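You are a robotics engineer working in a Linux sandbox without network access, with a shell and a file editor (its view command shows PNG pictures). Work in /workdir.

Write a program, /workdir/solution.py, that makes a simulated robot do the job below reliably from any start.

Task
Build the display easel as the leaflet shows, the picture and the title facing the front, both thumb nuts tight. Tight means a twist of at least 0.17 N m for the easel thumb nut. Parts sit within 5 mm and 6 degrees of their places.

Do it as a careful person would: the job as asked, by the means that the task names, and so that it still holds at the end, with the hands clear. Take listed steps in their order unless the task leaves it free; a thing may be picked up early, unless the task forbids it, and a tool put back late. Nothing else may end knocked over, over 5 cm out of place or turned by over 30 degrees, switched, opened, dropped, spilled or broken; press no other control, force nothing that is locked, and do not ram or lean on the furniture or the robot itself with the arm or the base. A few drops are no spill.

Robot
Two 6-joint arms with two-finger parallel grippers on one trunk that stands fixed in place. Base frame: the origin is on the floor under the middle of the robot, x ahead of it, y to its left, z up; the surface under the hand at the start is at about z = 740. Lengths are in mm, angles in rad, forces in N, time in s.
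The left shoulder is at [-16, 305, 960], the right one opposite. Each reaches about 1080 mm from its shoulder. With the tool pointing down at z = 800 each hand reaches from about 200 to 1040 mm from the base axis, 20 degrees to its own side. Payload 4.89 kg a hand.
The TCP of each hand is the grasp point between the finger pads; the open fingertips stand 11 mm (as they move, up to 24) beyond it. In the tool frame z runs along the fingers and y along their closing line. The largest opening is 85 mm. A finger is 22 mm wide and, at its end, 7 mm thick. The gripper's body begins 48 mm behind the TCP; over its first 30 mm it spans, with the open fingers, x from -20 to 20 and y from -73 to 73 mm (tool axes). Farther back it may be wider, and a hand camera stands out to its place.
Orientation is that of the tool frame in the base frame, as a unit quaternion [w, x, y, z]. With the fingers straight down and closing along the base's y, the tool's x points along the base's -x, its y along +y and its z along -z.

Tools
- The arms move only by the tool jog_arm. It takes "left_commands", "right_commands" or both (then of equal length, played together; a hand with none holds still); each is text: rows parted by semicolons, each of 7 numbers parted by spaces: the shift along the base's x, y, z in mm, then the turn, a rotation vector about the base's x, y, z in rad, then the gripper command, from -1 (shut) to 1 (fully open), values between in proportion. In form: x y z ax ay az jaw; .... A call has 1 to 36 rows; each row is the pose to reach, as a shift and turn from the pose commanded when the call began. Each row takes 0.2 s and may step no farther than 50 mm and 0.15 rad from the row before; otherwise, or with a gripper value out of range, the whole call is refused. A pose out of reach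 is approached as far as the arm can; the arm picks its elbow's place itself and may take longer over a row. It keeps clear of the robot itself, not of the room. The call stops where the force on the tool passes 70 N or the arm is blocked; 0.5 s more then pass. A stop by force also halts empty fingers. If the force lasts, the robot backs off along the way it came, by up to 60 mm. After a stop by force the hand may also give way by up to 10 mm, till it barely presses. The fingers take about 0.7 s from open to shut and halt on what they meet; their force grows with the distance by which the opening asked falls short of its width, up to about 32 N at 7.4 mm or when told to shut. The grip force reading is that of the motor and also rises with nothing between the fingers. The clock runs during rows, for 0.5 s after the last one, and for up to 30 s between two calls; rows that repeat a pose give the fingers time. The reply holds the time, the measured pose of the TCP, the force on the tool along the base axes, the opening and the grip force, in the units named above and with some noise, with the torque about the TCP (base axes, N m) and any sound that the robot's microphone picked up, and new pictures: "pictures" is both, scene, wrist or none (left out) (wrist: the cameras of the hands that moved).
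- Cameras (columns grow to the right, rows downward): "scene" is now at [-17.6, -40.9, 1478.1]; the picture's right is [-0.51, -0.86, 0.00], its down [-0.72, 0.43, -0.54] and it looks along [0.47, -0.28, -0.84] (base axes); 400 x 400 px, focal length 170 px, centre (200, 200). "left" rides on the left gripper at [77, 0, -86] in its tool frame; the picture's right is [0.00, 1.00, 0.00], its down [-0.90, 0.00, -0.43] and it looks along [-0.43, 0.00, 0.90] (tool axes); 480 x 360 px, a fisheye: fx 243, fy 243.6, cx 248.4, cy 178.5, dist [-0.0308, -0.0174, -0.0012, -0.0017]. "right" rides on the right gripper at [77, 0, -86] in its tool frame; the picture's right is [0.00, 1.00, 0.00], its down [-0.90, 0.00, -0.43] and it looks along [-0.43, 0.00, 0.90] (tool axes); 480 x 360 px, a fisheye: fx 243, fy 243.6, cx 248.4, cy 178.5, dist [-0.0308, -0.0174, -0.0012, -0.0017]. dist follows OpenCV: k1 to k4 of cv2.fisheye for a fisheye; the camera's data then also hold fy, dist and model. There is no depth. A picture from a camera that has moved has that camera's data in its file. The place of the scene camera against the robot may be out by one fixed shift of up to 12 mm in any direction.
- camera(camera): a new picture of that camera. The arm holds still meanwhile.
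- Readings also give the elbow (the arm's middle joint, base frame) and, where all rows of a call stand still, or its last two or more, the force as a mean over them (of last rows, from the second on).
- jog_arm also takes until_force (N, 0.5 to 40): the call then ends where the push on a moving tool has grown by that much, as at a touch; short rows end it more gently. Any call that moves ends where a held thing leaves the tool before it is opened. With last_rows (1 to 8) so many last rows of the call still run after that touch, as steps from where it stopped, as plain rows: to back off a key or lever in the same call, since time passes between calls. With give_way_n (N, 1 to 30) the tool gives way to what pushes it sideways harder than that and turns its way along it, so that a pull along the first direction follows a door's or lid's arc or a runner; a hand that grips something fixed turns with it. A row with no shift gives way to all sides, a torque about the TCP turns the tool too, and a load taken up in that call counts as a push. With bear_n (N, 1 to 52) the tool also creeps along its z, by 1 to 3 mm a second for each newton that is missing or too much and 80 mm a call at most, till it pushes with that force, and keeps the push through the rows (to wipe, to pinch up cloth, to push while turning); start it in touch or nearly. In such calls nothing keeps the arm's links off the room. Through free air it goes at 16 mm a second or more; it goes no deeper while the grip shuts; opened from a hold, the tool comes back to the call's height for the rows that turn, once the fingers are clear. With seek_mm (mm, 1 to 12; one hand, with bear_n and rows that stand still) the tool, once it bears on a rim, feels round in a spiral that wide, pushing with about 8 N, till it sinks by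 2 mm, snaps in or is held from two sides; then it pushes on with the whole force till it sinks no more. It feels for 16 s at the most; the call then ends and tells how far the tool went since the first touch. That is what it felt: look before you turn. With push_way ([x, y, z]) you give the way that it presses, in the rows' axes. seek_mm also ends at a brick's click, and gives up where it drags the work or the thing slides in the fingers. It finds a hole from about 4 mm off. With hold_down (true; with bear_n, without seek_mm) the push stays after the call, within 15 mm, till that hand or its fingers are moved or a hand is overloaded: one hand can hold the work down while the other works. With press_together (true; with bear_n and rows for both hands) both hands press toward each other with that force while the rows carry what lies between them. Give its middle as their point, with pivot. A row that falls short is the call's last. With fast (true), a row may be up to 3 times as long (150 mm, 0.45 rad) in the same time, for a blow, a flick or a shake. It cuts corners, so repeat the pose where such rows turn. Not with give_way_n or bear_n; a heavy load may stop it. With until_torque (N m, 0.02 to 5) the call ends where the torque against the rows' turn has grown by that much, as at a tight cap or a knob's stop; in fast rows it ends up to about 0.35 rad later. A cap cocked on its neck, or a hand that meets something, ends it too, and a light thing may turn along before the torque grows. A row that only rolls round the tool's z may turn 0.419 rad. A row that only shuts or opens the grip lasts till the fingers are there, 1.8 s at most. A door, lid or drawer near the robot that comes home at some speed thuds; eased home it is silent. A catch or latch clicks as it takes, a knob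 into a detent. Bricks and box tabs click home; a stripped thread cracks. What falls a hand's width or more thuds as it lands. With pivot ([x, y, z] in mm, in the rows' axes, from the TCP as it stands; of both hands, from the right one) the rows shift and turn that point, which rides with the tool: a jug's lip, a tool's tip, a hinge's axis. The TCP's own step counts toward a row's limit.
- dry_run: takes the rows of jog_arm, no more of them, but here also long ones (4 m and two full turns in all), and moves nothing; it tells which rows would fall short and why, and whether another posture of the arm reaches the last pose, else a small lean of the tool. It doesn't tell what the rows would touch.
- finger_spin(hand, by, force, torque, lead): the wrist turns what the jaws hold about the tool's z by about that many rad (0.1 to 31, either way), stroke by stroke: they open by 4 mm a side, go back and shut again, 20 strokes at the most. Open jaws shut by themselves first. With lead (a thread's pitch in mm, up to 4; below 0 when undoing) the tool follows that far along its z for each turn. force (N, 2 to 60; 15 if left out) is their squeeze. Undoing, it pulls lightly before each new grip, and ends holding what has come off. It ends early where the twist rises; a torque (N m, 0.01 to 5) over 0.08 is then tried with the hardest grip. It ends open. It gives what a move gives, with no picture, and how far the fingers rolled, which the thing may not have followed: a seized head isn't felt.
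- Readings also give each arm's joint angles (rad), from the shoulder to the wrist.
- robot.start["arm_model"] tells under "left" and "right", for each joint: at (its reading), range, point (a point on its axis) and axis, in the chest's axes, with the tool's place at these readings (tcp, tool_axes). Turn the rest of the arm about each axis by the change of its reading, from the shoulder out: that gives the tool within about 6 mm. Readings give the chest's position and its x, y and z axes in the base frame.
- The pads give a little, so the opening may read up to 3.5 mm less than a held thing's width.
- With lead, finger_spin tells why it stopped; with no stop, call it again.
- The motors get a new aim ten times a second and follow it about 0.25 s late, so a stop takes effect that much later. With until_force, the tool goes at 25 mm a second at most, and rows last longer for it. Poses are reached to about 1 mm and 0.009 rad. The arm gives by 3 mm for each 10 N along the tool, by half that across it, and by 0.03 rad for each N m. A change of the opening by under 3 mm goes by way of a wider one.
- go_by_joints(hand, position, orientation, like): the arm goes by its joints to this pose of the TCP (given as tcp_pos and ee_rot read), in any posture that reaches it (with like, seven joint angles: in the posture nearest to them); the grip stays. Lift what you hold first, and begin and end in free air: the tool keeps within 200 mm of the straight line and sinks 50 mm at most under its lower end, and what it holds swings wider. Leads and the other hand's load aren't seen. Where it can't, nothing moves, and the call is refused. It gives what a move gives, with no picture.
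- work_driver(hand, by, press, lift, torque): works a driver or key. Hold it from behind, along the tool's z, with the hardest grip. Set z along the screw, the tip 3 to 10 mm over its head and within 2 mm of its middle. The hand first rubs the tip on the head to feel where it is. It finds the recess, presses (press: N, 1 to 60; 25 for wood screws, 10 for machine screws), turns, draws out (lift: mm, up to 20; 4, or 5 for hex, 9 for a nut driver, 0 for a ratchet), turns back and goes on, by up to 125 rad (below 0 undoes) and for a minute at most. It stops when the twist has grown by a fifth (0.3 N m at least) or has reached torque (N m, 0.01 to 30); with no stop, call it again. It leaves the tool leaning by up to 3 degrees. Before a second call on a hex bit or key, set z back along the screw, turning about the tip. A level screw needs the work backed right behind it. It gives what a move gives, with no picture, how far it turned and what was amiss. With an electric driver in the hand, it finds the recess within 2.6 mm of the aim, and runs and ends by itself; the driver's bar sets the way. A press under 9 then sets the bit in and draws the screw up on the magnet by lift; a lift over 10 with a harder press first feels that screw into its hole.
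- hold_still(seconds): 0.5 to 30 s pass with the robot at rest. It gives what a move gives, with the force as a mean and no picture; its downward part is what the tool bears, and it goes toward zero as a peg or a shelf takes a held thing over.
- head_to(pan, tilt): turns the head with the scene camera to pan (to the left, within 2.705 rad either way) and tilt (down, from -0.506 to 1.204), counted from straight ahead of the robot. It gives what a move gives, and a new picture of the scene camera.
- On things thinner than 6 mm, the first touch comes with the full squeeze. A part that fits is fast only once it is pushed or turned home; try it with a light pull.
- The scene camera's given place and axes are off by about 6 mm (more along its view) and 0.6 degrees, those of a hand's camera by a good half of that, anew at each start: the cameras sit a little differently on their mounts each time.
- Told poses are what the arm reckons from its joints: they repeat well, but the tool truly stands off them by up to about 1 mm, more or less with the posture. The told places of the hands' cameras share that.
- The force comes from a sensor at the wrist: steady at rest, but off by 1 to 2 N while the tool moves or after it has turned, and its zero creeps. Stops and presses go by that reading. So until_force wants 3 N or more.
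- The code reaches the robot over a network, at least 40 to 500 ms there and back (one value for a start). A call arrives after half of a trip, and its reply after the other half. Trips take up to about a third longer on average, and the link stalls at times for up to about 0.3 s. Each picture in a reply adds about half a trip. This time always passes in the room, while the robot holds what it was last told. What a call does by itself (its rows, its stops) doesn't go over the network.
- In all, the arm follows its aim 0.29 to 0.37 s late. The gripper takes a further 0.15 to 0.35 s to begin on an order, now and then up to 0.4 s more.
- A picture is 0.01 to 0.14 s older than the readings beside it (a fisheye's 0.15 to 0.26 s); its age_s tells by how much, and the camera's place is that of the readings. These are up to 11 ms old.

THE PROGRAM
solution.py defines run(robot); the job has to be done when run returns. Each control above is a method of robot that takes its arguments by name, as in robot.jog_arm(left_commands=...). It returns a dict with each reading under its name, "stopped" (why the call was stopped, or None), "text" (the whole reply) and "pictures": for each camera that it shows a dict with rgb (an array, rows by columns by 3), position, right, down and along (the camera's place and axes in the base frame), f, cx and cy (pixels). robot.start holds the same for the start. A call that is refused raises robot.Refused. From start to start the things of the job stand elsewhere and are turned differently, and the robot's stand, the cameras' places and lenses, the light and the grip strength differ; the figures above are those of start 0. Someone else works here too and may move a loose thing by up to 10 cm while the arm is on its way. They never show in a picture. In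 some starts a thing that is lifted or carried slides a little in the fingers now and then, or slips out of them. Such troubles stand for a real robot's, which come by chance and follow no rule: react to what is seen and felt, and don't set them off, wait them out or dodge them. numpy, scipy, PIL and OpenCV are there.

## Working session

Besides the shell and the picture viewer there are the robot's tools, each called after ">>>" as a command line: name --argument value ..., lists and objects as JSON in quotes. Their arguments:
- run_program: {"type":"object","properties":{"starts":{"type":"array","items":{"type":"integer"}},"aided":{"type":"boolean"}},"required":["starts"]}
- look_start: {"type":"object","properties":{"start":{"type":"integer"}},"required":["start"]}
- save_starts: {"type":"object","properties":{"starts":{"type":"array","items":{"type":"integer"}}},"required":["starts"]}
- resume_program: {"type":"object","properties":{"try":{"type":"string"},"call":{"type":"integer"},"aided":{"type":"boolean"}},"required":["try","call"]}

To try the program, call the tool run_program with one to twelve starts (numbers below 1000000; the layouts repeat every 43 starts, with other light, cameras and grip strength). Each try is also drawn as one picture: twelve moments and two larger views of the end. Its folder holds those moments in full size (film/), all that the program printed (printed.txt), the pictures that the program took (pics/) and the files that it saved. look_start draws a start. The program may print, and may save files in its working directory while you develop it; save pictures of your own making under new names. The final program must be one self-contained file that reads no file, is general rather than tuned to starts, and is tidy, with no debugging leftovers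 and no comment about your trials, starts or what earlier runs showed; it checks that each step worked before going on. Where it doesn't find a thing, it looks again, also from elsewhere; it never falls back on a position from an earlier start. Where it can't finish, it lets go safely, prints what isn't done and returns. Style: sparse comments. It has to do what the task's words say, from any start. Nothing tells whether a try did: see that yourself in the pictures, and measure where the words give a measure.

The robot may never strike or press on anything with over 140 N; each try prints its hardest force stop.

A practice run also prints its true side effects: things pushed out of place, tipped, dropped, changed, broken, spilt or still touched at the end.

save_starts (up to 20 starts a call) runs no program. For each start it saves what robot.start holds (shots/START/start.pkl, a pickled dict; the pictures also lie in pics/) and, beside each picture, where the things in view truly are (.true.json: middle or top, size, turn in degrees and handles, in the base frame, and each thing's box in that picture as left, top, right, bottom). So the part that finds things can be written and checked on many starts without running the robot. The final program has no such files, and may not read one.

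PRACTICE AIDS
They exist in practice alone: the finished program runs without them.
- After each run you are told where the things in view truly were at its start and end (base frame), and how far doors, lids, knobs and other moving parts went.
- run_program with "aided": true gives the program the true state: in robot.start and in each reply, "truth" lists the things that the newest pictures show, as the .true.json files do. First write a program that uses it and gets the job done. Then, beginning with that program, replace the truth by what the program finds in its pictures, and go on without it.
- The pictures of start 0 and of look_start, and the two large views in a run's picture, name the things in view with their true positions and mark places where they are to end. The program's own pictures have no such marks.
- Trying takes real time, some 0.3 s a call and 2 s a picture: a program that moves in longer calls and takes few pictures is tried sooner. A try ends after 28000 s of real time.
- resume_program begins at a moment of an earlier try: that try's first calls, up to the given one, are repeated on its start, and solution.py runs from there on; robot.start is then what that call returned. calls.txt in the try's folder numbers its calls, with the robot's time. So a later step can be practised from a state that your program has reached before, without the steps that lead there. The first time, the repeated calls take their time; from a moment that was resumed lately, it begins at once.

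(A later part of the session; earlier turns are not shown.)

```bash
cd /workdir && cat src/a_geometry.py src/b_shapes.py src/c_vision.py
```

```text
"""Builds the display easel. Lengths are in mm; poses are 4 x 4 matrices."""
import itertools

import cv2
import numpy as np
from scipy.spatial.transform import Rotation

X, Y, Z = np.eye(3)
DEG = np.pi / 180


class Trouble(Exception):
    """A step did not work this time."""


# ---------------------------------------------------------------- geometry

def norm(v):
    return np.linalg.norm(v, axis=-1)


def unit(v):
    return np.asarray(v, float) / (norm(v)[..., None] + 1e-12)


def wrap(angle, period=2 * np.pi):
    return (angle + period / 2) % period - period / 2


def rotvec(T):
    return Rotation.from_matrix(T[..., :3, :3]).as_rotvec()


def pose(shift=(0, 0, 0), turn=(0, 0, 0)):
    shift, turn = np.broadcast_arrays(np.asarray(shift, float), np.asarray(turn, float))
    T = np.zeros(shift.shape[:-1] + (4, 4))
    T[..., :3, :3] = Rotation.from_rotvec(turn.copy()).as_matrix()
    T[..., :3, 3] = shift
    T[..., 3, 3] = 1
    return T


def turned(turn):
    return pose(turn=turn)


def frame(origin, x, z):
    z = unit(z)
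    y = unit(np.cross(z, x))
    return np.vstack([np.column_stack([np.cross(y, z), y, z, origin]), [0, 0, 0, 1]])


def about(point, turn):
    return pose(point, turn) @ pose(-np.asarray(point, float))


def raised(T, height):
    return pose(height * Z) @ T


def put(T, points):
    points = np.asarray(points, float)
    shift = T[..., :3, 3] if T.ndim == 2 or points.ndim == 1 else T[..., None, :3, 3]
    return points @ np.swapaxes(T[..., :3, :3], -1, -2) + shift


def heading(T, axis=0):
    return np.arctan2(T[1, axis], T[0, axis])


def blend(A, B, shares):
    shares = np.asarray(shares, float)[:, None]
    T = turned(shares * rotvec(B @ inv(A))) @ A
    T[:, :3, 3] = A[:3, 3] + shares * (B[:3, 3] - A[:3, 3])
    return T


def apart(A, B):
    return norm(A[:3, 3] - B[:3, 3]), norm(rotvec(A @ inv(B)))


inv = np.linalg.inv


# ---------------------------------------------------------------- the kit

def rectangle(length, width, x=0.0, y=0.0):
    return np.array([[1, -1], [1, 1], [-1, 1], [-1, -1]]) * [length / 2, width / 2] + [x, y]


def circle(diameter, x=0.0, sides=32):
    a = np.arange(sides) * 2 * np.pi / sides
    return np.column_stack([np.cos(a), np.sin(a)]) * diameter / 2 / np.cos(np.pi / sides) + [x, 0]


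class Shape:
    """A part's edges, as samples to be matched in pictures, and the boxes that it fills."""

    def __init__(self, name, spacing):
        self.name, self.spacing = name, spacing
        self.samples = np.zeros((0, 16))
        self.boxes = []

    def edge(self, a, b, face1, face2, width1=99, width2=99, smooth=False):
        a, b = np.array(a, float), np.array(b, float)
        length = norm(b - a)
        trim = min(0.25 * length, 0.6 * self.spacing)
        count = max(1, round((length - 2 * trim) / self.spacing))
        along = trim + (np.arange(count) + 0.5) / count * (length - 2 * trim)
        rest = np.r_[unit(b - a), unit(face1), unit(face2), width1, width2, smooth, length / count]
        rows = np.column_stack([a + along[:, None] * unit(b - a), np.tile(rest, (count, 1))])
        self.samples = np.vstack([self.samples, rows])
        return self

    def prism(self, outline, low, high, place=np.eye(4), ends=(True, True)):
        ring = np.column_stack([outline, np.zeros(len(outline))])
        sides = np.roll(ring, -1, 0) - ring
        faces, up = unit(np.cross(sides, Z)) @ place[:3, :3].T, place[:3, 2]
        foot, top = put(place, ring + low * Z), put(place, ring + high * Z)
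        smooth = len(ring) > 8
        widths = np.full(len(ring), 99.0) if smooth else norm(sides)
        for i in range(len(ring)):
            j = (i + 1) % len(ring)
            across = np.ptp(top @ faces[i])
            self.edge(foot[i], top[i], faces[i - 1], faces[i], widths[i - 1], widths[i], smooth)
            if ends[0]:
                self.edge(foot[i], foot[j], -up, faces[i], across, high - low)
            if ends[1]:
                self.edge(top[i], top[j], up, faces[i], across, high - low)
        corners = np.vstack([foot, top])
        return self.box(corners.min(0), corners.max(0))

    def hole(self, outline, level, place=np.eye(4), side=1):
        rim = put(place, np.column_stack([outline, np.full(len(outline), level)]))
        face, across = side * place[:3, 2], np.ptp(outline, axis=0).min()
        for a, b in zip(rim, np.roll(rim, -1, 0)):
            self.edge(a, b, face, face, across, across)
        return self

    def box(self, low, high):
        self.boxes.append((np.array(low, float), np.array(high, float)))
        self.low = np.min([b[0] for b in self.boxes], 0)
        self.high = np.max([b[1] for b in self.boxes], 0)
        self.middle = (self.low + self.high) / 2
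        self.corners = np.array([c for b in self.boxes for c in itertools.product(*zip(*b))])
        return self


# Each part's frame is as it sits in the easel: origin at its foot, x to the right, y to the back.
SPAN, POST_Y, RECESS_Y = 88.0, 10.0, -36.0
SOCKET_DEPTH, RECESS_DEPTH, GROOVE_DEPTH = 24.0, 4.0, 8.0
SLOT, SHOULDER, STUD_TIP = 52.0, 211.0, 237.0
FROM_FRONT, FROM_SIDE = frame((0, 0, 0), X, -Y), frame((0, 0, 0), Y, X)

PLINTH = Shape("plinth", 2.5).prism(rectangle(230, 110), 0, 30).hole(rectangle(66, 20, 0, RECESS_Y), 30)
LEDGE = Shape("ledge", 2.5).prism(rectangle(216, 44), 0, 16).hole(rectangle(142, 18), 16)
CLAMP = Shape("clamp bar", 2.5).prism(rectangle(208, 30), 0, 16)
RAIL = Shape("head rail", 2.5).prism(rectangle(208, 24), 0, 12)
for _x in (-SPAN, SPAN):
    PLINTH.hole(rectangle(16.6, 16.6, _x, POST_Y), 30)
    for _bar, _rim in ((LEDGE, rectangle(17.6, 17.6, _x)), (CLAMP, rectangle(17.6, 17.6, _x)),
                       (RAIL, circle(8, _x, 16))):
        _bar.hole(_rim, _bar.high[2]).hole(_rim, 0, side=-1)

POST = Shape("post", 2.0).prism(rectangle(16, 16), 2.5, SHOULDER - 2.5)
POST.prism(circle(5, sides=24), SHOULDER, STUD_TIP, ends=(False, True))
for _side in (1, -1):
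    POST.hole(rectangle(6.6, 10.6, 0, SLOT), 8 * _side, FROM_FRONT, _side)

PEG = Shape("peg", 1.2).prism(rectangle(20, 18, 0, -9), 0, 10)
PEG.prism(np.array([[3, 0], [3, 24], [1.5, 28], [-1.5, 28], [-3, 24], [-3, 0]]), 0, 10)
PICTURE = Shape("picture", 3.0).prism(rectangle(140, 16), 0, 100)
WASHER = Shape("washer", 1.5).prism(circle(22), 0, 6).hole(circle(6.4, sides=16), 6)
NUT = Shape("thumb nut", 1.5).prism(circle(24.5), 0, 14).hole(circle(6, sides=16), 14)
TITLE = Shape("title block", 1.5).prism(
    np.array([[9, 0], [9, 20], [3, 20], [-9, 6], [-9, 0]]), -32, 32, FROM_SIDE)
STAND = Shape("picture block", 3.0).prism(rectangle(100, 50), 0, 18)
TABLE = Shape("table", 8.0).hole(rectangle(780, 600), 0).box((-390, -300, -40), (390, 300, 0))
LEAFLET = Shape("leaflet", 6.0).hole(rectangle(420, 297, 0, 148.5), 0, turned(62 * DEG * X))

# The outline of the open gripper in its own camera; one half, in the tool frame.
GRIPPER = Shape("gripper", 1.0)
for _edge in np.array([[10.27, -48.66, 8.90, 9.72, -42.95, 9.39], [6.82, -42.6, 10.85, -3.92, -42.6, 10.79],
                       [-10.53, -42.6, 3.92, -10.57, -42.6, -24.79], [7.02, -56.06, -3.08, 7.21, -56.0, -22.08],
                       [12.93, -32.97, -44.68, 13.56, -22.85, -56.57], [17.1, -39.89, -55.16, 16.71, -31.4, -65.22],
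                       [11.42, -74.4, -42.67, 10.9, -73.0, -57.85], [25.18, -10.36, -56.36, 24.01, -5.92, -55.76],
                       [28.25, -4.23, -58.33, 25.32, -0.36, -57.95], [7.26, -66.89, -33.38, 7.21, -61.4, -31.32]]):
    for _side in (1, -1):
        GRIPPER.edge(_edge[:3] * [1, _side, 1], _edge[3:] * [1, _side, 1], X, -X)


# ---------------------------------------------------------------- seeing

MOUNT = frame((76.9, 0, -85.6), Y, (-0.4301, 0, 0.9028))
BLUE = np.array([0.43, 0.57, 0.70])
# Shadows only scale the table's colour, so steps along it count less than steps across it.
CHANNELS = frame((0, 0, 0), X, BLUE)[:3, :3] * [1.6, 1.6, 0.6]


def tip_reach(opening):
    """How far the fingertips stand beyond the TCP."""
    return np.sqrt(57.5 ** 2 - (opening / 2 - 5.6) ** 2) - 33


def gripper_knee(opening):
    """Where the outer linkage of a finger bends, as the tool's y and z."""
    angle = 0.68 - 0.8 * opening / 85.2
    return 30.6 + 31.7 * np.cos(angle), -83.5 + 31.7 * np.sin(angle)


class Body:
    """A shape at a pose: in the base frame or, while it is held, in the tool frame."""

    def __init__(self, shape, T, held=False):
        self.shape, self.T, self.held = shape, T, held
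        self.match = self.seen = 0.0

    def place(self, view):
        return view.tool @ self.T if self.held else self.T

    @property
    def middle(self):
        return put(self.T, self.shape.middle)


class Camera:
    def __init__(self, mount):
        self.told = self.mount = mount
        self.gain = np.ones(3)


class View:
    """One picture, with the tool pose and the opening that it was taken at."""

    def __init__(self, data, camera, opening=None):
        self.data, self.camera, self.opening = data, camera, opening
        self.tool = frame(data["position"], data["right"], data["along"]) @ inv(camera.told)
        self.height, self.width = data["rgb"].shape[:2]
        self._slopes = self._gaps = self._clear = None

    @property
    def eye(self):
        return self.tool @ self.camera.mount

    @property
    def colours(self):
        return (self.data["rgb"] * self.camera.gain).astype(np.float32)

    def project(self, points):
        eye, d = self.eye, self.data
        x, y, z = np.moveaxis((points - eye[:3, 3]) @ eye[:3, :3], -1, 0)
        if d.get("model") == "fisheye":
            r = np.sqrt(x * x + y * y) + 1e-9
            t = np.minimum(np.arctan2(r, z), 1.45)
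            k, t2 = d["dist"], t * t
            scale = t * (1 + t2 * (k[0] + t2 * (k[1] + t2 * (k[2] + t2 * k[3])))) / r
        else:
            scale = 1 / np.maximum(z, 1.0)
        return np.stack([d["cx"] + d["f"] * x * scale, d["cy"] + d.get("fy", d["f"]) * y * scale], -1) - 0.5

    def pixels(self, uv):
        return (np.clip(uv[..., 1] + 0.5, 0, self.height - 1).astype(np.intp),
                np.clip(uv[..., 0] + 0.5, 0, self.width - 1).astype(np.intp))

    @property
    def clear(self):
        """The pixels that show neither the rim of the lens nor the gripper."""
        if self._clear is None:
            mask = np.zeros((self.height, self.width), np.uint8)
            mask[3:-3, 3:-3] = 1
            if self.data.get("model") == "fisheye":
                rows, columns = np.indices(mask.shape)
                mask[np.hypot(columns - self.data["cx"], rows - self.data["cy"]) > self.data["f"]] = 0
            if self.opening is not None:
                for solid in gripper_solids(self.opening):
                    between = solid[:, None] + (solid - solid[:, None]) * np.array([0, .25, .5])[:, None, None, None]
                    uv = self.project(put(self.tool, between.reshape(-1, 3)))
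                    cv2.fillConvexPoly(mask, cv2.convexHull(np.round(uv).astype(np.int32)), 0)
                mask = cv2.erode(mask, np.ones((5, 5), np.uint8))
            self._clear = mask > 0
        return self._clear

    @property
    def slopes(self):
        if self._slopes is None:
            image = cv2.GaussianBlur(self.colours @ CHANNELS.astype(np.float32), (0, 0), 0.7)
            light = cv2.blur(cv2.blur(image[..., 2], (41, 41)), (41, 41))[..., None] + 40
            self._slopes = [cv2.Sobel(image, -1, i, 1 - i, scale=1 / 8) / light for i in (1, 0)]
            strength = np.sqrt(sum((s * s).sum(2) for s in self._slopes))
            self.faint = max(0.012, 3.2 * np.percentile(strength[self.clear], 30))
        return self._slopes

    @property
    def gaps(self):
        """For each of eight directions, the distance to the nearest edge that faces that way."""
        if self._gaps is None:
            gx, gy = self.slopes
            xx, yy, xy = (gx * gx).sum(2), (gy * gy).sum(2), (gx * gy).sum(2)
            angle, size = 0.5 * np.arctan2(2 * xy, xx - yy), np.minimum(np.sqrt(xx + yy) / self.faint, 300) * 100
            edges = cv2.Canny((size * np.cos(angle)).astype(np.int16), (size * np.sin(angle)).astype(np.int16),
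                              100, 160, L2gradient=True) > 0
            facing = [edges & (abs(wrap(angle - k * np.pi / 8, np.pi)) < 0.42) for k in range(8)]
            self._gaps = np.array([cv2.distanceTransform((~f).astype(np.uint8), cv2.DIST_L2, 3) for f in facing])
        return self._gaps


def gripper_solids(opening):
    """Corner points of the convex pieces of the gripper that its camera sees."""
    def slab(half, *outline):
        return np.array([(x, y, z) for x in (-half, half) for y, z in outline])

    y, z = opening / 2, tip_reach(opening)
    ky, kz = gripper_knee(opening)
    half = [slab(11.3, (y - 0.3, z), (y + 8, z), (y + 8, z - 38), (y - 0.3, z - 38)),
            slab(8, (y + 7, z - 5), (y + 12.5, z - 7), (y + 14, z - 45), (y + 2, z - 45)),
            slab(10, (y + 2, z - 42), (y + 28, z - 45), (y + 28, z - 56), (y + 2, z - 52)),
            slab(16, (y + 2, z - 41), (y + 12, z - 41), (y + 13, z - 50), (20, -81), (7, -73)),
            slab(14, (y + 19, z - 46), (y + 32, z - 48), (ky + 6, kz - 2), (ky - 6, kz))]
    palm = slab(30, (-10, -57.5), (10, -57.5), (-22, -66), (22, -66), (-22, -80), (22, -80))
    return half + [s * [1, -1, 1] for s in half] + [palm]


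def hidden(points, eye, bodies, view, margin):
    """Which points lie in or behind one of the bodies."""
    out = np.zeros(len(points), bool)
    for body in bodies:
        back = inv(body.place(view))
        start = put(back, eye)
        ray = put(back, points) - start + 1e-9
        for low, high in body.shape.boxes:
            a, b = (low - margin - start) / ray, (high + margin - start) / ray
            enter, leave = np.minimum(a, b).max(1), np.maximum(a, b).min(1)
            out |= (enter < leave) & (enter < 1) & (leave > 0)
    return out


class Outline:
    """The edge samples of one body that one view should show."""

    def __init__(self, body, view, others=(), focus=None):
        self.body, self.view = body, view
        s, T, eye = body.shape.samples, body.place(view), view.eye[:3, 3]
        sight = put(inv(T), eye) - s[:, :3]
        far = norm(sight)
        facing = np.stack([(sight * s[:, 6:9]).sum(1), (sight * s[:, 9:12]).sum(1)], 1) / far[:, None]
        crease = (facing > 0).all(1)
        breadth = np.where(facing > 0, facing * s[:, 12:14] * view.data["f"] / far[:, None], 99).min(1)
        smooth = s[:, 14] > 0
        keep = (facing > 0).any(1) & ~(crease & (smooth | (breadth < 3.5)))
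        if focus is not None:
            keep &= focus(s[:, :3])
        points = put(T, s[:, :3])
        keep &= view.clear[view.pixels(view.project(points))]
        keep[keep] = ~(hidden(points[keep], eye, [body] * (len(body.shape.boxes) > 1), view, -0.9)
                       | hidden(points[keep], eye, [b for b in others if b is not body], view, 1.2))
        self.points, self.tangents = s[keep, :3], s[keep, 3:6]
        self.trace()
        blurred = ~smooth & (breadth > 0.7) & (breadth < 3.5)
        self.weights = np.minimum(1, s[keep, 15] * self.scale / 3) * np.where(blurred[keep], 0.3, 1)

    def trace(self):
        T = self.body.place(self.view)
        self.world = put(T, self.points)
        probes = self.view.project(self.world + 0.01 * np.array([0 * X, X, Y, Z])[:, None])
        self.uv, slope = probes[0], (probes[1:] - probes[0]) / 0.01
        along = np.einsum("kni,nk->ni", slope, self.tangents @ T[:3, :3].T)
        self.scale = norm(along)
        self.along = unit(along)
        self.normal = self.along[:, ::-1] * [-1, 1]
        self.gradient = np.einsum("kni,ni->nk", slope, self.normal)

    def find_edges(self, reach):
        offsets = np.arange(-reach - 1, reach + 1.1, 0.5)
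        uv = (self.uv[:, None] + offsets[:, None] * self.normal[:, None]).astype(np.float32)
        gx, gy = (cv2.remap(s, uv[..., 0], uv[..., 1], cv2.INTER_CUBIC) for s in self.view.slopes)
        across = norm(gx * self.normal[:, :1, None] + gy * self.normal[:, 1:, None])
        askew = norm(gx * self.along[:, :1, None] + gy * self.along[:, 1:, None])[:, 1:-1]
        before, here, after = across[:, :-2], across[:, 1:-1], across[:, 2:]
        peak = (here >= before) & (here > after) & (here > self.view.faint) & (askew < 0.7 * here)
        merit = peak * np.minimum(here, 0.15) ** 0.6 * np.exp(-1.2 * (offsets[1:-1] / reach) ** 2)
        at = np.arange(len(uv)), merit.argmax(1)
        bend = np.minimum(before[at] - 2 * here[at] + after[at], -1e-9)
        offset = offsets[1:-1][at[1]] + np.clip(0.25 * (before[at] - after[at]) / bend, -0.5, 0.5)
        self.edges = self.uv + offset[:, None] * self.normal
        self.sharp = peak[at] * np.minimum(1, here[at] / (3 * self.view.faint))

    def misses(self):
        return ((self.edges - self.uv) * self.normal).sum(1)

    def lever(self, T):
        """How the samples move across their edges with a small shift and turn of the frame T."""
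        return np.hstack([self.gradient @ T[:3, :3], np.cross(self.world - T[:3, 3], self.gradient) @ T[:3, :3]])


def nudge(step):
    return pose(step[..., :3], step[..., 3:])


def fit(body, views, slack, others=(), focus=None, pivot=np.eye(4), reaches=(5, 3, 2, 2)):
    """Moves the body till its edges lie on those in the views.

    slack is how far its pose may be out, as shifts and turns of the pivot, a frame on the body.
    """
    start, step = body.T, np.zeros(6)
    stiffness = np.diag(1 / (np.asarray(slack, float) ** 2 + 1e-12))
    body.match = body.seen = 0.0
    for reach in reaches:
        outlines = [o for o in (Outline(body, v, others, focus) for v in views) if len(o.points)]
        if not outlines:
            return body
        for o in outlines:
            o.find_edges(reach)
        for _ in range(2):
            H, g = stiffness.copy(), -stiffness @ step
            for o in outlines:
                miss, J = o.misses(), o.lever(body.place(o.view) @ pivot)
                w = o.weights * o.sharp / (1 + (miss / (0.3 * reach)) ** 2) ** 1.5
                H, g = H + J.T @ (J * w[:, None]), g + J.T @ (w * miss)
            step = step + np.linalg.solve(H, g)
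            body.T = start @ pivot @ nudge(step) @ inv(pivot)
            for o in outlines:
                o.trace()
    body.seen = sum(o.weights.sum() for o in outlines)
    body.match = sum(o.weights[(o.sharp > 0) & (abs(o.misses()) < 1)].sum() for o in outlines) / (body.seen + 1e-9)
    body.doubt = np.sqrt(np.diag(inv(H)))
    return body


def search(body, views, spans, slack, others=(), focus=None, pivot=np.eye(4), tries=3):
    """Like fit, for a pose that may be far out. spans: {axis 0 to 5 of the pivot: (how far, step)}."""
    grid = np.array(list(itertools.product(*[np.arange(-round(far / by), round(far / by) + 1)
                                             for far, by in spans.values()])))
    steps = np.zeros((len(grid), 6))
    steps[:, list(spans)] = grid * [by for _, by in spans.values()]
    changes, score = pivot @ nudge(steps) @ inv(pivot), np.zeros(len(grid))
    for o in (Outline(body, v, others, focus) for v in views):
        every = slice(None, None, 1 + len(o.points) // 160)
        at = o.view.pixels(o.view.project(put(body.place(o.view) @ changes, o.points[every])))
        way = np.round(np.arctan2(o.normal[every, 1], o.normal[every, 0]) / (np.pi / 8)).astype(int) % 8
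        near = np.where(o.view.clear[at], 1 / (1 + (np.minimum(o.view.gaps[(way,) + at], 99) / 2) ** 2), 0.3)
        score += near @ o.weights[every] * every.step
    best = None
    for _ in range(tries):
        k = score.argmax()
        score[abs(grid - grid[k]).max(1) <= 1] = -1
        trial = Body(body.shape, body.T @ changes[k], body.held)
        fit(trial, views, slack, [b for b in others if b is not body], focus, pivot, (3, 2, 2))
        if best is None or trial.match > best.match:
            best = trial
    vars(body).update(vars(best))
    return body
```

```bash
cd /workdir && cat src/d_motion.py src/e_find.py dev/lib.py dev/t_table.py dev/layouts.py
```

```text
# ---------------------------------------------------------------- moving

UPPER_ARM, FOREARM, WRIST_SIDE, WRIST_OUT, HAND = 425.0, 392.0, 134.0, 100.0, 242.0
WIDE = 85.2


def balls(low, high, radius, margin):
    """Spheres that fill a box, as rows of middle, radius and the gap that each must keep."""
    axes = [np.linspace(a + radius, b - radius, 2 + int((b - a - 2 * radius) / (1.9 * radius)))
            if b - a > 2.2 * radius else [(a + b) / 2] for a, b in zip(low, high)]
    return np.array([(*p, radius + margin) for p in itertools.product(*axes)])


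def finger_balls(opening):
    y, z = opening / 2, tip_reach(opening)
    one = np.vstack([balls((-11, y, z - 38), (11, y + 7.5, z), 3.75, 0.5),
                     balls((-7, y + 2, z - 42), (7, y + 13.5, z - 6), 5.75, 0.5),
                     [(x, y + d, z - h, 0.5) for x in (-11, 11) for d in (0, 7.5) for h in (0, 5, 10, 16)]])
    return np.vstack([one, one * [1, -1, 1, 1]])


def hand_balls(opening):
    y, z = opening / 2, tip_reach(opening)
    knee = gripper_knee(opening)
    links = [((y + 25, z - 51), knee, 7), ((y + 7, z - 46), (13, -77), 11), (knee, (28, -84), 7)]
    one = np.array([(x, *p, 10) for a, b, half in links for p in np.linspace(a, b, 4) for x in (-half, half)])
    rim = [(30 * np.cos(a), 30 * np.sin(a), -108, 11) for a in np.arange(12) * np.pi / 6]
    trunk = [(0, 0, -h, 44) for h in range(135, 270, 32)]
    camera = [(82, -6, -99, 20), (82, 6, -99, 20), (62, 0, -109, 9), (48, 0, -115, 9)]
    return np.vstack([one, one * [1, -1, 1, 1], rim, trunk, camera,
                      balls((-20, -36, -100), (20, 36, -50), 12, 2), balls((-54, -16, -123), (-28, 16, -81), 7, 1)])


def body_balls(body):
    out = np.vstack([balls(low, high, max(4, (high - low).min() / 2), 0.5) for low, high in body.shape.boxes])
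    return np.column_stack([put(body.T, out[:, :3]), out[:, 3]])


def gap_to(bodies, middles, radii):
    """The least gap between spheres and bodies; gaps over 40 count as 40."""
    least = 40.0
    radii = np.broadcast_to(radii, middles.shape[:-1]).ravel()
    middles = middles.reshape(-1, 3)
    for body in bodies:
        near = middles[:, 2] - radii < put(body.T, body.shape.corners)[:, 2].max() + least
        if near.any():
            local = (middles[near] - body.T[:3, 3]) @ body.T[:3, :3]
            for low, high in body.shape.boxes:
                out = np.maximum(low - local, local - high)
                least = min(least, (norm(np.maximum(out, 0)) + np.minimum(out.max(1), 0) - radii[near]).min())
    return least


class Arm:
    """One arm. Its angles here: azimuth, shoulder, elbow, wrist pitch, wrist swing and tool roll."""

    def __init__(self, cell, name):
        self.cell, self.name, self.side = cell, name, 1 if name == "left" else -1
        start = cell.reading
        self.base = np.add(start["chest position"], start["arm_model"][name]["point"][0])
        self.camera = Camera(MOUNT)
        self.aim, self.jaw, self.load = self.tool, 1.0, None

    @property
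    def tool(self):
        w, x, y, z = self.cell.reading[self.name + "_ee_rot"]
        return pose(self.cell.reading[self.name + "_tcp_pos"], Rotation.from_quat([x, y, z, w]).as_rotvec())

    @property
    def opening(self):
        return self.cell.reading[self.name + "_grip_width"]

    @property
    def force(self):
        reading = self.cell.reading
        return np.array(reading.get(self.name + "_mean force", reading[self.name + "_ft_force"]))

    @property
    def other(self):
        return next(a for a in self.cell.arms if a is not self)

    def joints(self, q):
        """Elbow, wrist, the normal of the arm's plane, the wrist's axis and the tool poses at the angles q."""
        azimuth, shoulder, elbow, pitch, swing, roll = q.T[..., None]
        out = np.cos(azimuth) * X + np.sin(azimuth) * Y
        inward = self.side * np.cross(out, Z)
        upper, fore, axis, down = (np.sin(a) * out + np.cos(a) * Z
                                   for a in (shoulder, shoulder + elbow, pitch + np.pi / 2, pitch + np.pi))
        knee = self.base + UPPER_ARM * upper
        wrist = knee + FOREARM * fore
        z = np.sin(swing) * down + np.cos(swing) * inward
        x = -np.cos(roll) * axis - np.sin(roll) * np.cross(z, axis)
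        T = np.tile(np.eye(4), (len(q), 1, 1))
        T[:, :3] = np.stack([x, np.cross(z, x), z, wrist + WRIST_SIDE * inward + WRIST_OUT * axis + HAND * z], -1)
        return knee, wrist, inward, axis, T

    def solve(self, poses):
        """The angles for these tool poses, or None if one is out of reach."""
        T = np.reshape(poses, (-1, 4, 4))
        x, z = T[:, :3, 0], T[:, :3, 2]
        w = T[:, :3, 3] - HAND * z - self.base
        azimuth = np.arctan2(w[:, 1], w[:, 0]) + self.side * np.arcsin(np.minimum(WRIST_SIDE / norm(w[:, :2]), 1))
        out = np.cos(azimuth)[:, None] * X + np.sin(azimuth)[:, None] * Y
        inward = self.side * np.cross(out, Z)
        axis = self.side * unit(np.cross(inward, z))
        w = w - WRIST_OUT * axis
        far, up = (w * out).sum(1), w[:, 2]
        elbow = np.arccos(np.clip((far ** 2 + up ** 2 - UPPER_ARM ** 2 - FOREARM ** 2) / (2 * UPPER_ARM * FOREARM), -1, 1))
        shoulder = np.arctan2(far, up) - np.arctan2(FOREARM * np.sin(elbow), UPPER_ARM + FOREARM * np.cos(elbow))
        q = np.column_stack([azimuth, shoulder, elbow, np.arctan2(-axis[:, 2], (axis * out).sum(1)),
                             np.arccos(np.clip((z * inward).sum(1), -1, 1)),
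                             np.arctan2(-(x * np.cross(z, axis)).sum(1), -(x * axis).sum(1))])
        within = (q > [-2.6, -1.3, 0.25, -1.9, 0.3, -3.02]) & (q < [2.6, 1.9, 2.73, 1.9, 2.84, 3.02])
        return q if within.all() and far.min() > 130 else None

    def link_balls(self, q):
        knee, wrist, inward, axis, _ = self.joints(q)
        base = self.base + 0 * knee
        bones = [(base - 140 * Z, base + 15 * Z, 64, 3), (base + 60 * inward, base + 158 * inward, 62, 3),
                 (base + 138 * inward, knee + 138 * inward, 53, 9), (knee + 27 * inward, knee + 147 * inward, 58, 3),
                 (knee + 7 * inward, wrist + 7 * inward, 41, 10), (wrist - 13 * inward, wrist + 127 * inward, 41, 4),
                 (wrist + WRIST_SIDE * inward - 12 * axis, wrist + WRIST_SIDE * inward + 110 * axis, 41, 4)]
        middles = np.concatenate([np.linspace(a, b, n, axis=1) for a, b, _, n in bones], 1)
        return middles, np.concatenate([[r] * n for _, _, r, n in bones])

    def whole(self, T):
        """Coarse spheres round the links and the hand."""
        middles, radii = self.link_balls(self.solve(T))
        hand = put(np.reshape(T, (-1, 4, 4)), [(0, 0, -200), (0, 0, -140), (0, 0, -70), (0, 0, -15), (82, 0, -99)])
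        return np.concatenate([middles, hand], 1), np.r_[radii, 48, 55, 75, 60, 28]

    def gap_to_arm(self, poses, other_at):
        (mine, r1), (theirs, r2) = self.whole(poses), self.other.whole(other_at)
        return (norm(mine[:, :, None] - theirs[0]) - r1[:, None] - r2).min() - 25

    def clearance(self, poses, opening, ignore=(), load=None, near=()):
        """The least room to spare over these tool poses. The fingers may touch the bodies in near."""
        T = np.reshape(poses, (-1, 4, 4))
        q = self.solve(T)
        if q is None or (len(q) > 1 and abs(np.diff(q, axis=0)).max() > 2):
            return -999.0
        things = [b for b in self.cell.obstacles if b not in ignore]
        middles, radii = self.link_balls(q)
        least = gap_to(things, middles[:, 6:], radii[6:] + 12)
        pieces = [(hand_balls(opening), things), (finger_balls(opening), [b for b in things if b not in near])]
        for piece, bodies in pieces + ([(body_balls(load), pieces[1][1])] if load else []):
            if least > -5:
                least = min(least, gap_to(bodies, put(T, piece[:, :3]), piece[:, 3]))
        if least > -5:
            mine, radii = self.whole(T)
            own = norm(mine[:, -9:, None] - mine[:, None, :15]) - radii[-9:, None] - radii[:15]
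            least = min(least, own.min() - 5, self.gap_to_arm(T, self.other.rest))
        return least

    @property
    def rest(self):
        return self.joints(np.array([[0.5 if self.side > 0 else -0.1, -0.45, 1.65, 0, np.pi / 2, 0]]))[-1][0]

    def sweep(self, A, B):
        """Tool poses from A to B with all joints turning evenly."""
        q = self.solve([A, B])
        if q is None:
            return None
        count = 2 + int(max(abs(q[1] - q[0]).max() / 0.08, apart(A, B)[0] / 15))
        return self.joints(np.linspace(q[0], q[1], count))[-1]

    def route(self, A, B, opening, load=None, ignore=()):
        """A free way from A to B, as a list of tool poses, or None."""
        def room(poses):
            return -999 if poses is None else self.clearance(poses, opening, ignore, load)

        def lines(*corners):
            return np.concatenate([blend(P, Q, np.linspace(0, 1, 2 + int(apart(P, Q)[0] / 15)))
                                   for P, Q in zip(corners, corners[1:])])

        here, there = min(room(A), 10) - 1, min(room(B), 10) - 1
        if there < -1.5:
            return None
        need = min(here, there)
        front = -self.cell.table.T[:3, 1]
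        shifts = [up * Z + out * front for up in (0, 30, 70, 120, 180, 250, 330) for out in (0, 70, 150)]
        ends = [[(norm(s), pose(s) @ T) for s in shifts] for T in (A, B)]
        ways = sorted(itertools.product(range(len(shifts)), repeat=2),
                      key=lambda w: ends[0][w[0]][0] + ends[1][w[1]][0]
                      + norm(ends[0][w[0]][1][:3, 3] - ends[1][w[1]][1][:3, 3]))
        known = {}
        for way in ways:
            for end, (T, least) in enumerate(((A, here), (B, there))):
                if (end, way[end]) not in known:
                    P = ends[end][way[end]][1]
                    known[end, way[end]] = room(P) if room(lines(T, P)) >= least else -999
            P, Q = ends[0][way[0]][1], ends[1][way[1]][1]
            wanted = need if apart(A, B)[0] < 90 and not any(way) else 8
            if min(known[0, way[0]], known[1, way[1]]) >= wanted:
                across = self.sweep(P, Q)
                if room(across[::4]) >= wanted and room(across) >= wanted:
                    return np.concatenate([lines(A, P), across, lines(Q, B)])
        return None

    def jog(self, poses, **options):
        """One call through these commanded poses."""
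        T = np.reshape(poses, (-1, 4, 4))
        rows = np.column_stack([T[:, :3, 3] - self.aim[:3, 3], rotvec(T @ inv(self.aim)), np.full(len(T), self.jaw)])
        text = "; ".join(" ".join(f"{v:.4f}" for v in row) for row in rows)
        reply = self.cell.call("jog_arm", **{self.name + "_commands": text}, **options)
        short = "out of reach" in reply["text"]
        self.aim = self.tool if reply["stopped"] or short or "bear_n" in options else T[-1]
        if short or (reply["stopped"] and not {"until_force", "until_torque", "bear_n"} & set(options)):
            raise Trouble(reply["stopped"] or "a pose was out of reach")
        return reply

    def follow(self, poses, pace, **options):
        """Goes along the poses at about pace mm a row, easing in and out."""
        T = np.concatenate([[self.aim], np.reshape(poses, (-1, 4, 4))])
        effort = np.maximum(norm(np.diff(T[:, :3, 3], axis=0)) / pace,
                            norm(rotvec(T[1:] @ inv(T[:-1]))) / min(0.135, pace / 250)) + 1e-6
        marks = np.r_[0, np.cumsum(effort)]
        steps = np.r_[0.3, 0.7, np.ones(max(0, int(marks[-1]) - 1)), 0.7, 0.3] if marks[-1] > 0.5 else np.ones(1)
        at = np.interp(np.cumsum(steps) / steps.sum() * marks[-1], marks, np.arange(len(T)))
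        index = np.minimum(at.astype(int), len(T) - 2)
        rows = [blend(T[i], T[i + 1], [a - i])[0] for i, a in zip(index, at)]
        rows += [T[-1]] * (3 if "pictures" in options else 1)
        pieces = np.array_split(rows, 1 + (len(rows) - 1) // 22)
        for piece in pieces[:-1]:
            self.jog(piece)
        return self.jog(pieces[-1], **options)

    def go(self, target, opening=None, **options):
        """Goes to the pose by a free way; with an opening, the empty fingers take it on the way."""
        way = self.route(self.tool, target, max(self.opening, opening or 0), self.load)
        if way is None:
            raise Trouble(f"no free way for the {self.name} arm")
        if self.gap_to_arm(way, self.other.tool) < 40 and apart(self.other.tool, self.other.rest)[0] > 20:
            self.other.park()
        if opening is not None:
            self.jaw = min(1.0, opening / 42.5 - 1)
        return self.follow(way[1:], 32 if self.load else 46, **options)

    def park(self):
        way = self.route(self.tool, self.rest, self.opening, self.load)
        if way is None:
            raise Trouble(f"the {self.name} arm cannot get out of the way")
        self.follow(way[1:], 46)

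    def view(self):
        """The newest picture of this hand."""
        view = View(self.cell.reading["pictures"][self.name], self.camera, self.opening)
        view.tool[:3, 3] = self.tool[:3, 3]
        return view

    def look_from(self, target, opening=None):
        self.go(target, opening, pictures="wrist")
        return self.view()


# ---------------------------------------------------------------- finding things

TABLE_HEIGHT = 740.0


def calibrate(camera, views):
    """Finds how the camera sits on the hand from where it sees the open gripper."""
    plain = [View(v.data, Camera(MOUNT)) for v in views]
    gripper = Body(GRIPPER, MOUNT @ inv(camera.mount), held=True)
    slack = [6, 6, 6, 0.006, 0.006, 0.006]
    if camera.mount is MOUNT:
        search(gripper, plain[:1], {0: (7, 1), 1: (7, 1), 2: (13.5, 1.5)}, slack, pivot=MOUNT)
    fit(gripper, plain, slack, pivot=MOUNT, reaches=(3, 2, 2))
    camera.mount = inv(gripper.T) @ MOUNT


def from_above(view, plane, half, step):
    """The view as a map of a plane, with where the map is valid. Rows run along y and columns along x."""
    x, y = np.meshgrid(*[np.arange(-h, h + step / 2, step) for h in half])
    points = put(plane, np.stack([x, y, 0 * x], -1))
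    uv = view.project(points).astype(np.float32)
    colours = cv2.remap(cv2.GaussianBlur(view.colours, (0, 0), 0.6), uv[..., 0], uv[..., 1], cv2.INTER_LINEAR)
    return colours, view.clear[view.pixels(uv)], points


def coolness(colours):
    return np.log((colours[..., 2] + 6) / (colours[..., 0] + 6))


def find_table(views):
    """The table top: x runs to the wall at its right, y away from the robot. Also balances the cameras' colours."""
    plane, step = pose((600, 0, TABLE_HEIGHT)), 10
    votes = 0
    for view in views:
        colours, valid, points = from_above(view, plane, (1100, 1200), step)
        cool = coolness(colours)
        votes = votes + valid * np.where(cool > np.percentile(cool[valid], 95) - 0.2, 1.0, -0.3)
    best = -np.inf, None
    x, y = np.meshgrid(*[np.arange(-56, 57) * step] * 2)
    for yaw in np.arange(-180, 0, 3) * DEG:
        out = np.maximum(abs(x * np.cos(yaw) + y * np.sin(yaw)) - TABLE.high[0],
                         abs(y * np.cos(yaw) - x * np.sin(yaw)) - TABLE.high[1])
        score = cv2.filter2D(votes, -1, np.select([out < -50, out < 0, out < 50], [0.5, 1.0, -1.0]))
        if score.max() > best[0]:
            best = score.max(), pose(points[np.unravel_index(score.argmax(), score.shape)], yaw * Z)
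    table = Body(TABLE, best[1])
    for view in views:
        colours, valid, _ = from_above(view, table.T, TABLE.high[:2] - 20, 6)
        cool = coolness(colours[valid])
        if len(cool) > 200:
            view.camera.gain = BLUE / unit(np.median(colours[valid][cool > np.percentile(cool, 90) - 0.2], 0))
    near = [v for v in views if v.opening is not None]
    return search(table, near, {0: (32, 4), 1: (32, 4), 5: (4 * DEG, DEG)}, [10, 10, 0, 0, 0, 0.05])


def find_leaflet(table, views):
    """The sheet that leans at the back of the table; its origin is the middle of its lower edge."""
    leaflet = Body(LEAFLET, table.T @ pose((0, 105, 0)))
    return search(leaflet, views, {0: (120, 6), 1: (60, 5), 5: (12 * DEG, 1.5 * DEG)}, [10, 10, 0, 0, 0, 0.05], tries=6)

import glob,sys,pickle,os
sys.path.insert(0,'/workdir/dev')
for _f in sorted(glob.glob('/workdir/src/[a-y]_*.py')): exec(compile(open(_f).read(),_f,'exec'))
from mont import mont
np.set_printoptions(suppress=True,precision=2,linewidth=160)
NAMES={'weighted easel plinth':PLINTH,'easel post':POST,'tusk peg':PEG,'thick washer':WASHER,'wide picture ledge':LEDGE,'display picture':PICTURE,'clamp bar':CLAMP,'head rail':RAIL,'sloped title block':TITLE,'easel thumb nut':NUT,'grooved picture block':STAND}
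def draw(view,bodies,k=3,others=(),crop=None,mask=False):
    im=(255*(view.data['rgb'][...,::-1]/255.)**.75).astype(np.uint8)
    if mask: im[~view.clear,0]=160
    im=cv2.resize(im,None,fx=k,fy=k,interpolation=cv2.INTER_CUBIC);U=[]
    for b in bodies:
        o=Outline(b,view,list(others)+list(bodies))
        for u in o.uv:
            x,y=((u+.5)*k).astype(int); im[y:y+(2 if k>2 else 1),x:x+(2 if k>2 else 1)]=(0,255,0)
        U.append(o.uv)
    if crop and len(U[0]):
        c=np.clip((U[0].mean(0)*k).astype(int),crop,[im.shape[1]-crop,im.shape[0]-crop]); im=im[c[1]-crop:c[1]+crop,c[0]-crop:c[0]+crop]
    return im
def start(s): return pickle.load(open(f'/workdir/shots/{s}/start.pkl','rb'))
def backproject(view,uv):
    d=view.data;x=(uv[0]-d['cx'])/d['f'];y=(uv[1]-d['cy'])/d['fy'];r=np.hypot(x,y);t=r;k=d['dist']
    for _ in range(20): t=r/(1+k[0]*t**2+k[1]*t**4+k[2]*t**6+k[3]*t**8)
    return view.eye[:3,:3]@np.array([x/r*np.sin(t),y/r*np.sin(t),np.cos(t)])
def tcp(r,h):
    q=r[h+'_ee_rot'];return pose(r[h+'_tcp_pos'],Rotation.from_quat(q[1:]+q[:1]).as_rotvec())
from lib import *
from layouts import things
from dims import edge_report
import time
P=[];PL=[];R={}
for s in range(46):
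    d=start(s);c=d['pictures'];t0=time.time()
    V=[View(c['scene'],Camera(np.eye(4)))]
    for h in('left','right'):
        cam=Camera(MOUNT);v=View(c[h],cam,WIDE);calibrate(cam,[v]);V.append(v)
    t=find_table(V);P.append((t,V[1:],()));l=find_leaflet(t,V[1:]);PL.append((l,V[1:],()))
    loc=lambda n:[np.r_[put(inv(t.T),x['centre'])[:2],wrap(x['yaw']*DEG-heading(t.T))/DEG].round().astype(int) for x in things(s) if n in x['name']]
    L=inv(t.T)@l.T;R[s]=(t.T,l.T)
    print(s,t.T[:2,3].round(),'%.1f m%.2f'%(heading(t.T)/DEG,t.match),'leaf',L[:2,3].round(),'%.0f m%.2f'%(heading(L)/DEG,l.match),*loc('leaflet'),'pl',*loc('plinth'),'rail',*loc('rail'))
print(time.time()-t0)
edge_report(P);edge_report(PL);pickle.dump(R,open('/workdir/tmp/tables.pkl','wb'))
import json,pickle,numpy as np,cv2,glob
def things(s):
    out=[]
    for c in('scene','left','right'):
        for t in json.load(open(f'/workdir/shots/{s}/pics/000_{c}.true.json'))['things']:
            if not any(o['name']==t['name'] and o['centre']==t['centre'] for o in out): out.append(t)
    return out
if __name__=='__main__':
  tiles=[]
  for s in range(46):
    T=things(s); d=pickle.load(open(f'/workdir/shots/{s}/start.pkl','rb'))
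    im=np.full((330,480,3),255,np.uint8)
    P=lambda x,y:(int(240-y*0.26),int(320-x*0.26))
    for t in T:
        a=np.radians(t['yaw']);L,W,H=t['size']
        if t['name']=='easel post': L,W=16,237
        c=t['centre'];u=np.array([np.cos(a),np.sin(a)]);v=np.array([-u[1],u[0]])
        pts=[P(*(c[:2]+i*L/2*u+j*W/2*v)) for i,j in((1,1),(1,-1),(-1,-1),(-1,1))]
        col={'weighted easel plinth':(0,0,160),'easel post':(0,140,255),'wide picture ledge':(0,200,200),'clamp bar':(0,140,0),'head rail':(60,60,60),'display picture':(255,0,0),'easel leaflet':(180,180,180)}.get(t['name'],(200,0,200))
        cv2.polylines(im,[np.array(pts)],True,col,1)
        if t['name'] in('weighted easel plinth','display picture','wide picture ledge','clamp bar','easel leaflet'): cv2.line(im,P(*c[:2]),P(*(c[:2]-v*60)),col,1)
    for h in('left','right'): cv2.circle(im,P(*d[h+'_tcp_pos'][:2]),4,(0,0,0),1)
    cv2.circle(im,P(0,0),4,(0,0,0),-1);cv2.circle(im,P(60,420),4,(0,0,0),-1);cv2.circle(im,P(60,-420),4,(0,0,0),-1)
    cv2.putText(im,f'{s} n={len(T)}',(5,15),0,.5,(0,0,0));cv2.rectangle(im,(0,0),(479,329),(0,0,0))
    tiles.append(im)
    p=[t for t in T if 'plinth' in t['name']]
    print(s,len(T),p[0]['centre'] if p else None,p[0]['yaw'] if p else None,d['chest position'],d['head pan, tilt'],d['left_tcp_pos'],d['right_tcp_pos'])
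  while len(tiles)%12: tiles.append(tiles[0]*0)
  for k in range(0,len(tiles),12):
    cv2.imwrite(f'/workdir/tmp/lay{k//12}.png',np.vstack([np.hstack(tiles[k+r*3:k+r*3+3]) for r in range(4)]))
  import collections
  S=collections.defaultdict(set)
  for s in range(46):
    for t in things(s): S[t['name']].add((tuple(t['size']),t['tilt'],tuple(t['foot_top_z'])))
  for k,v in S.items(): print(k,v)
```

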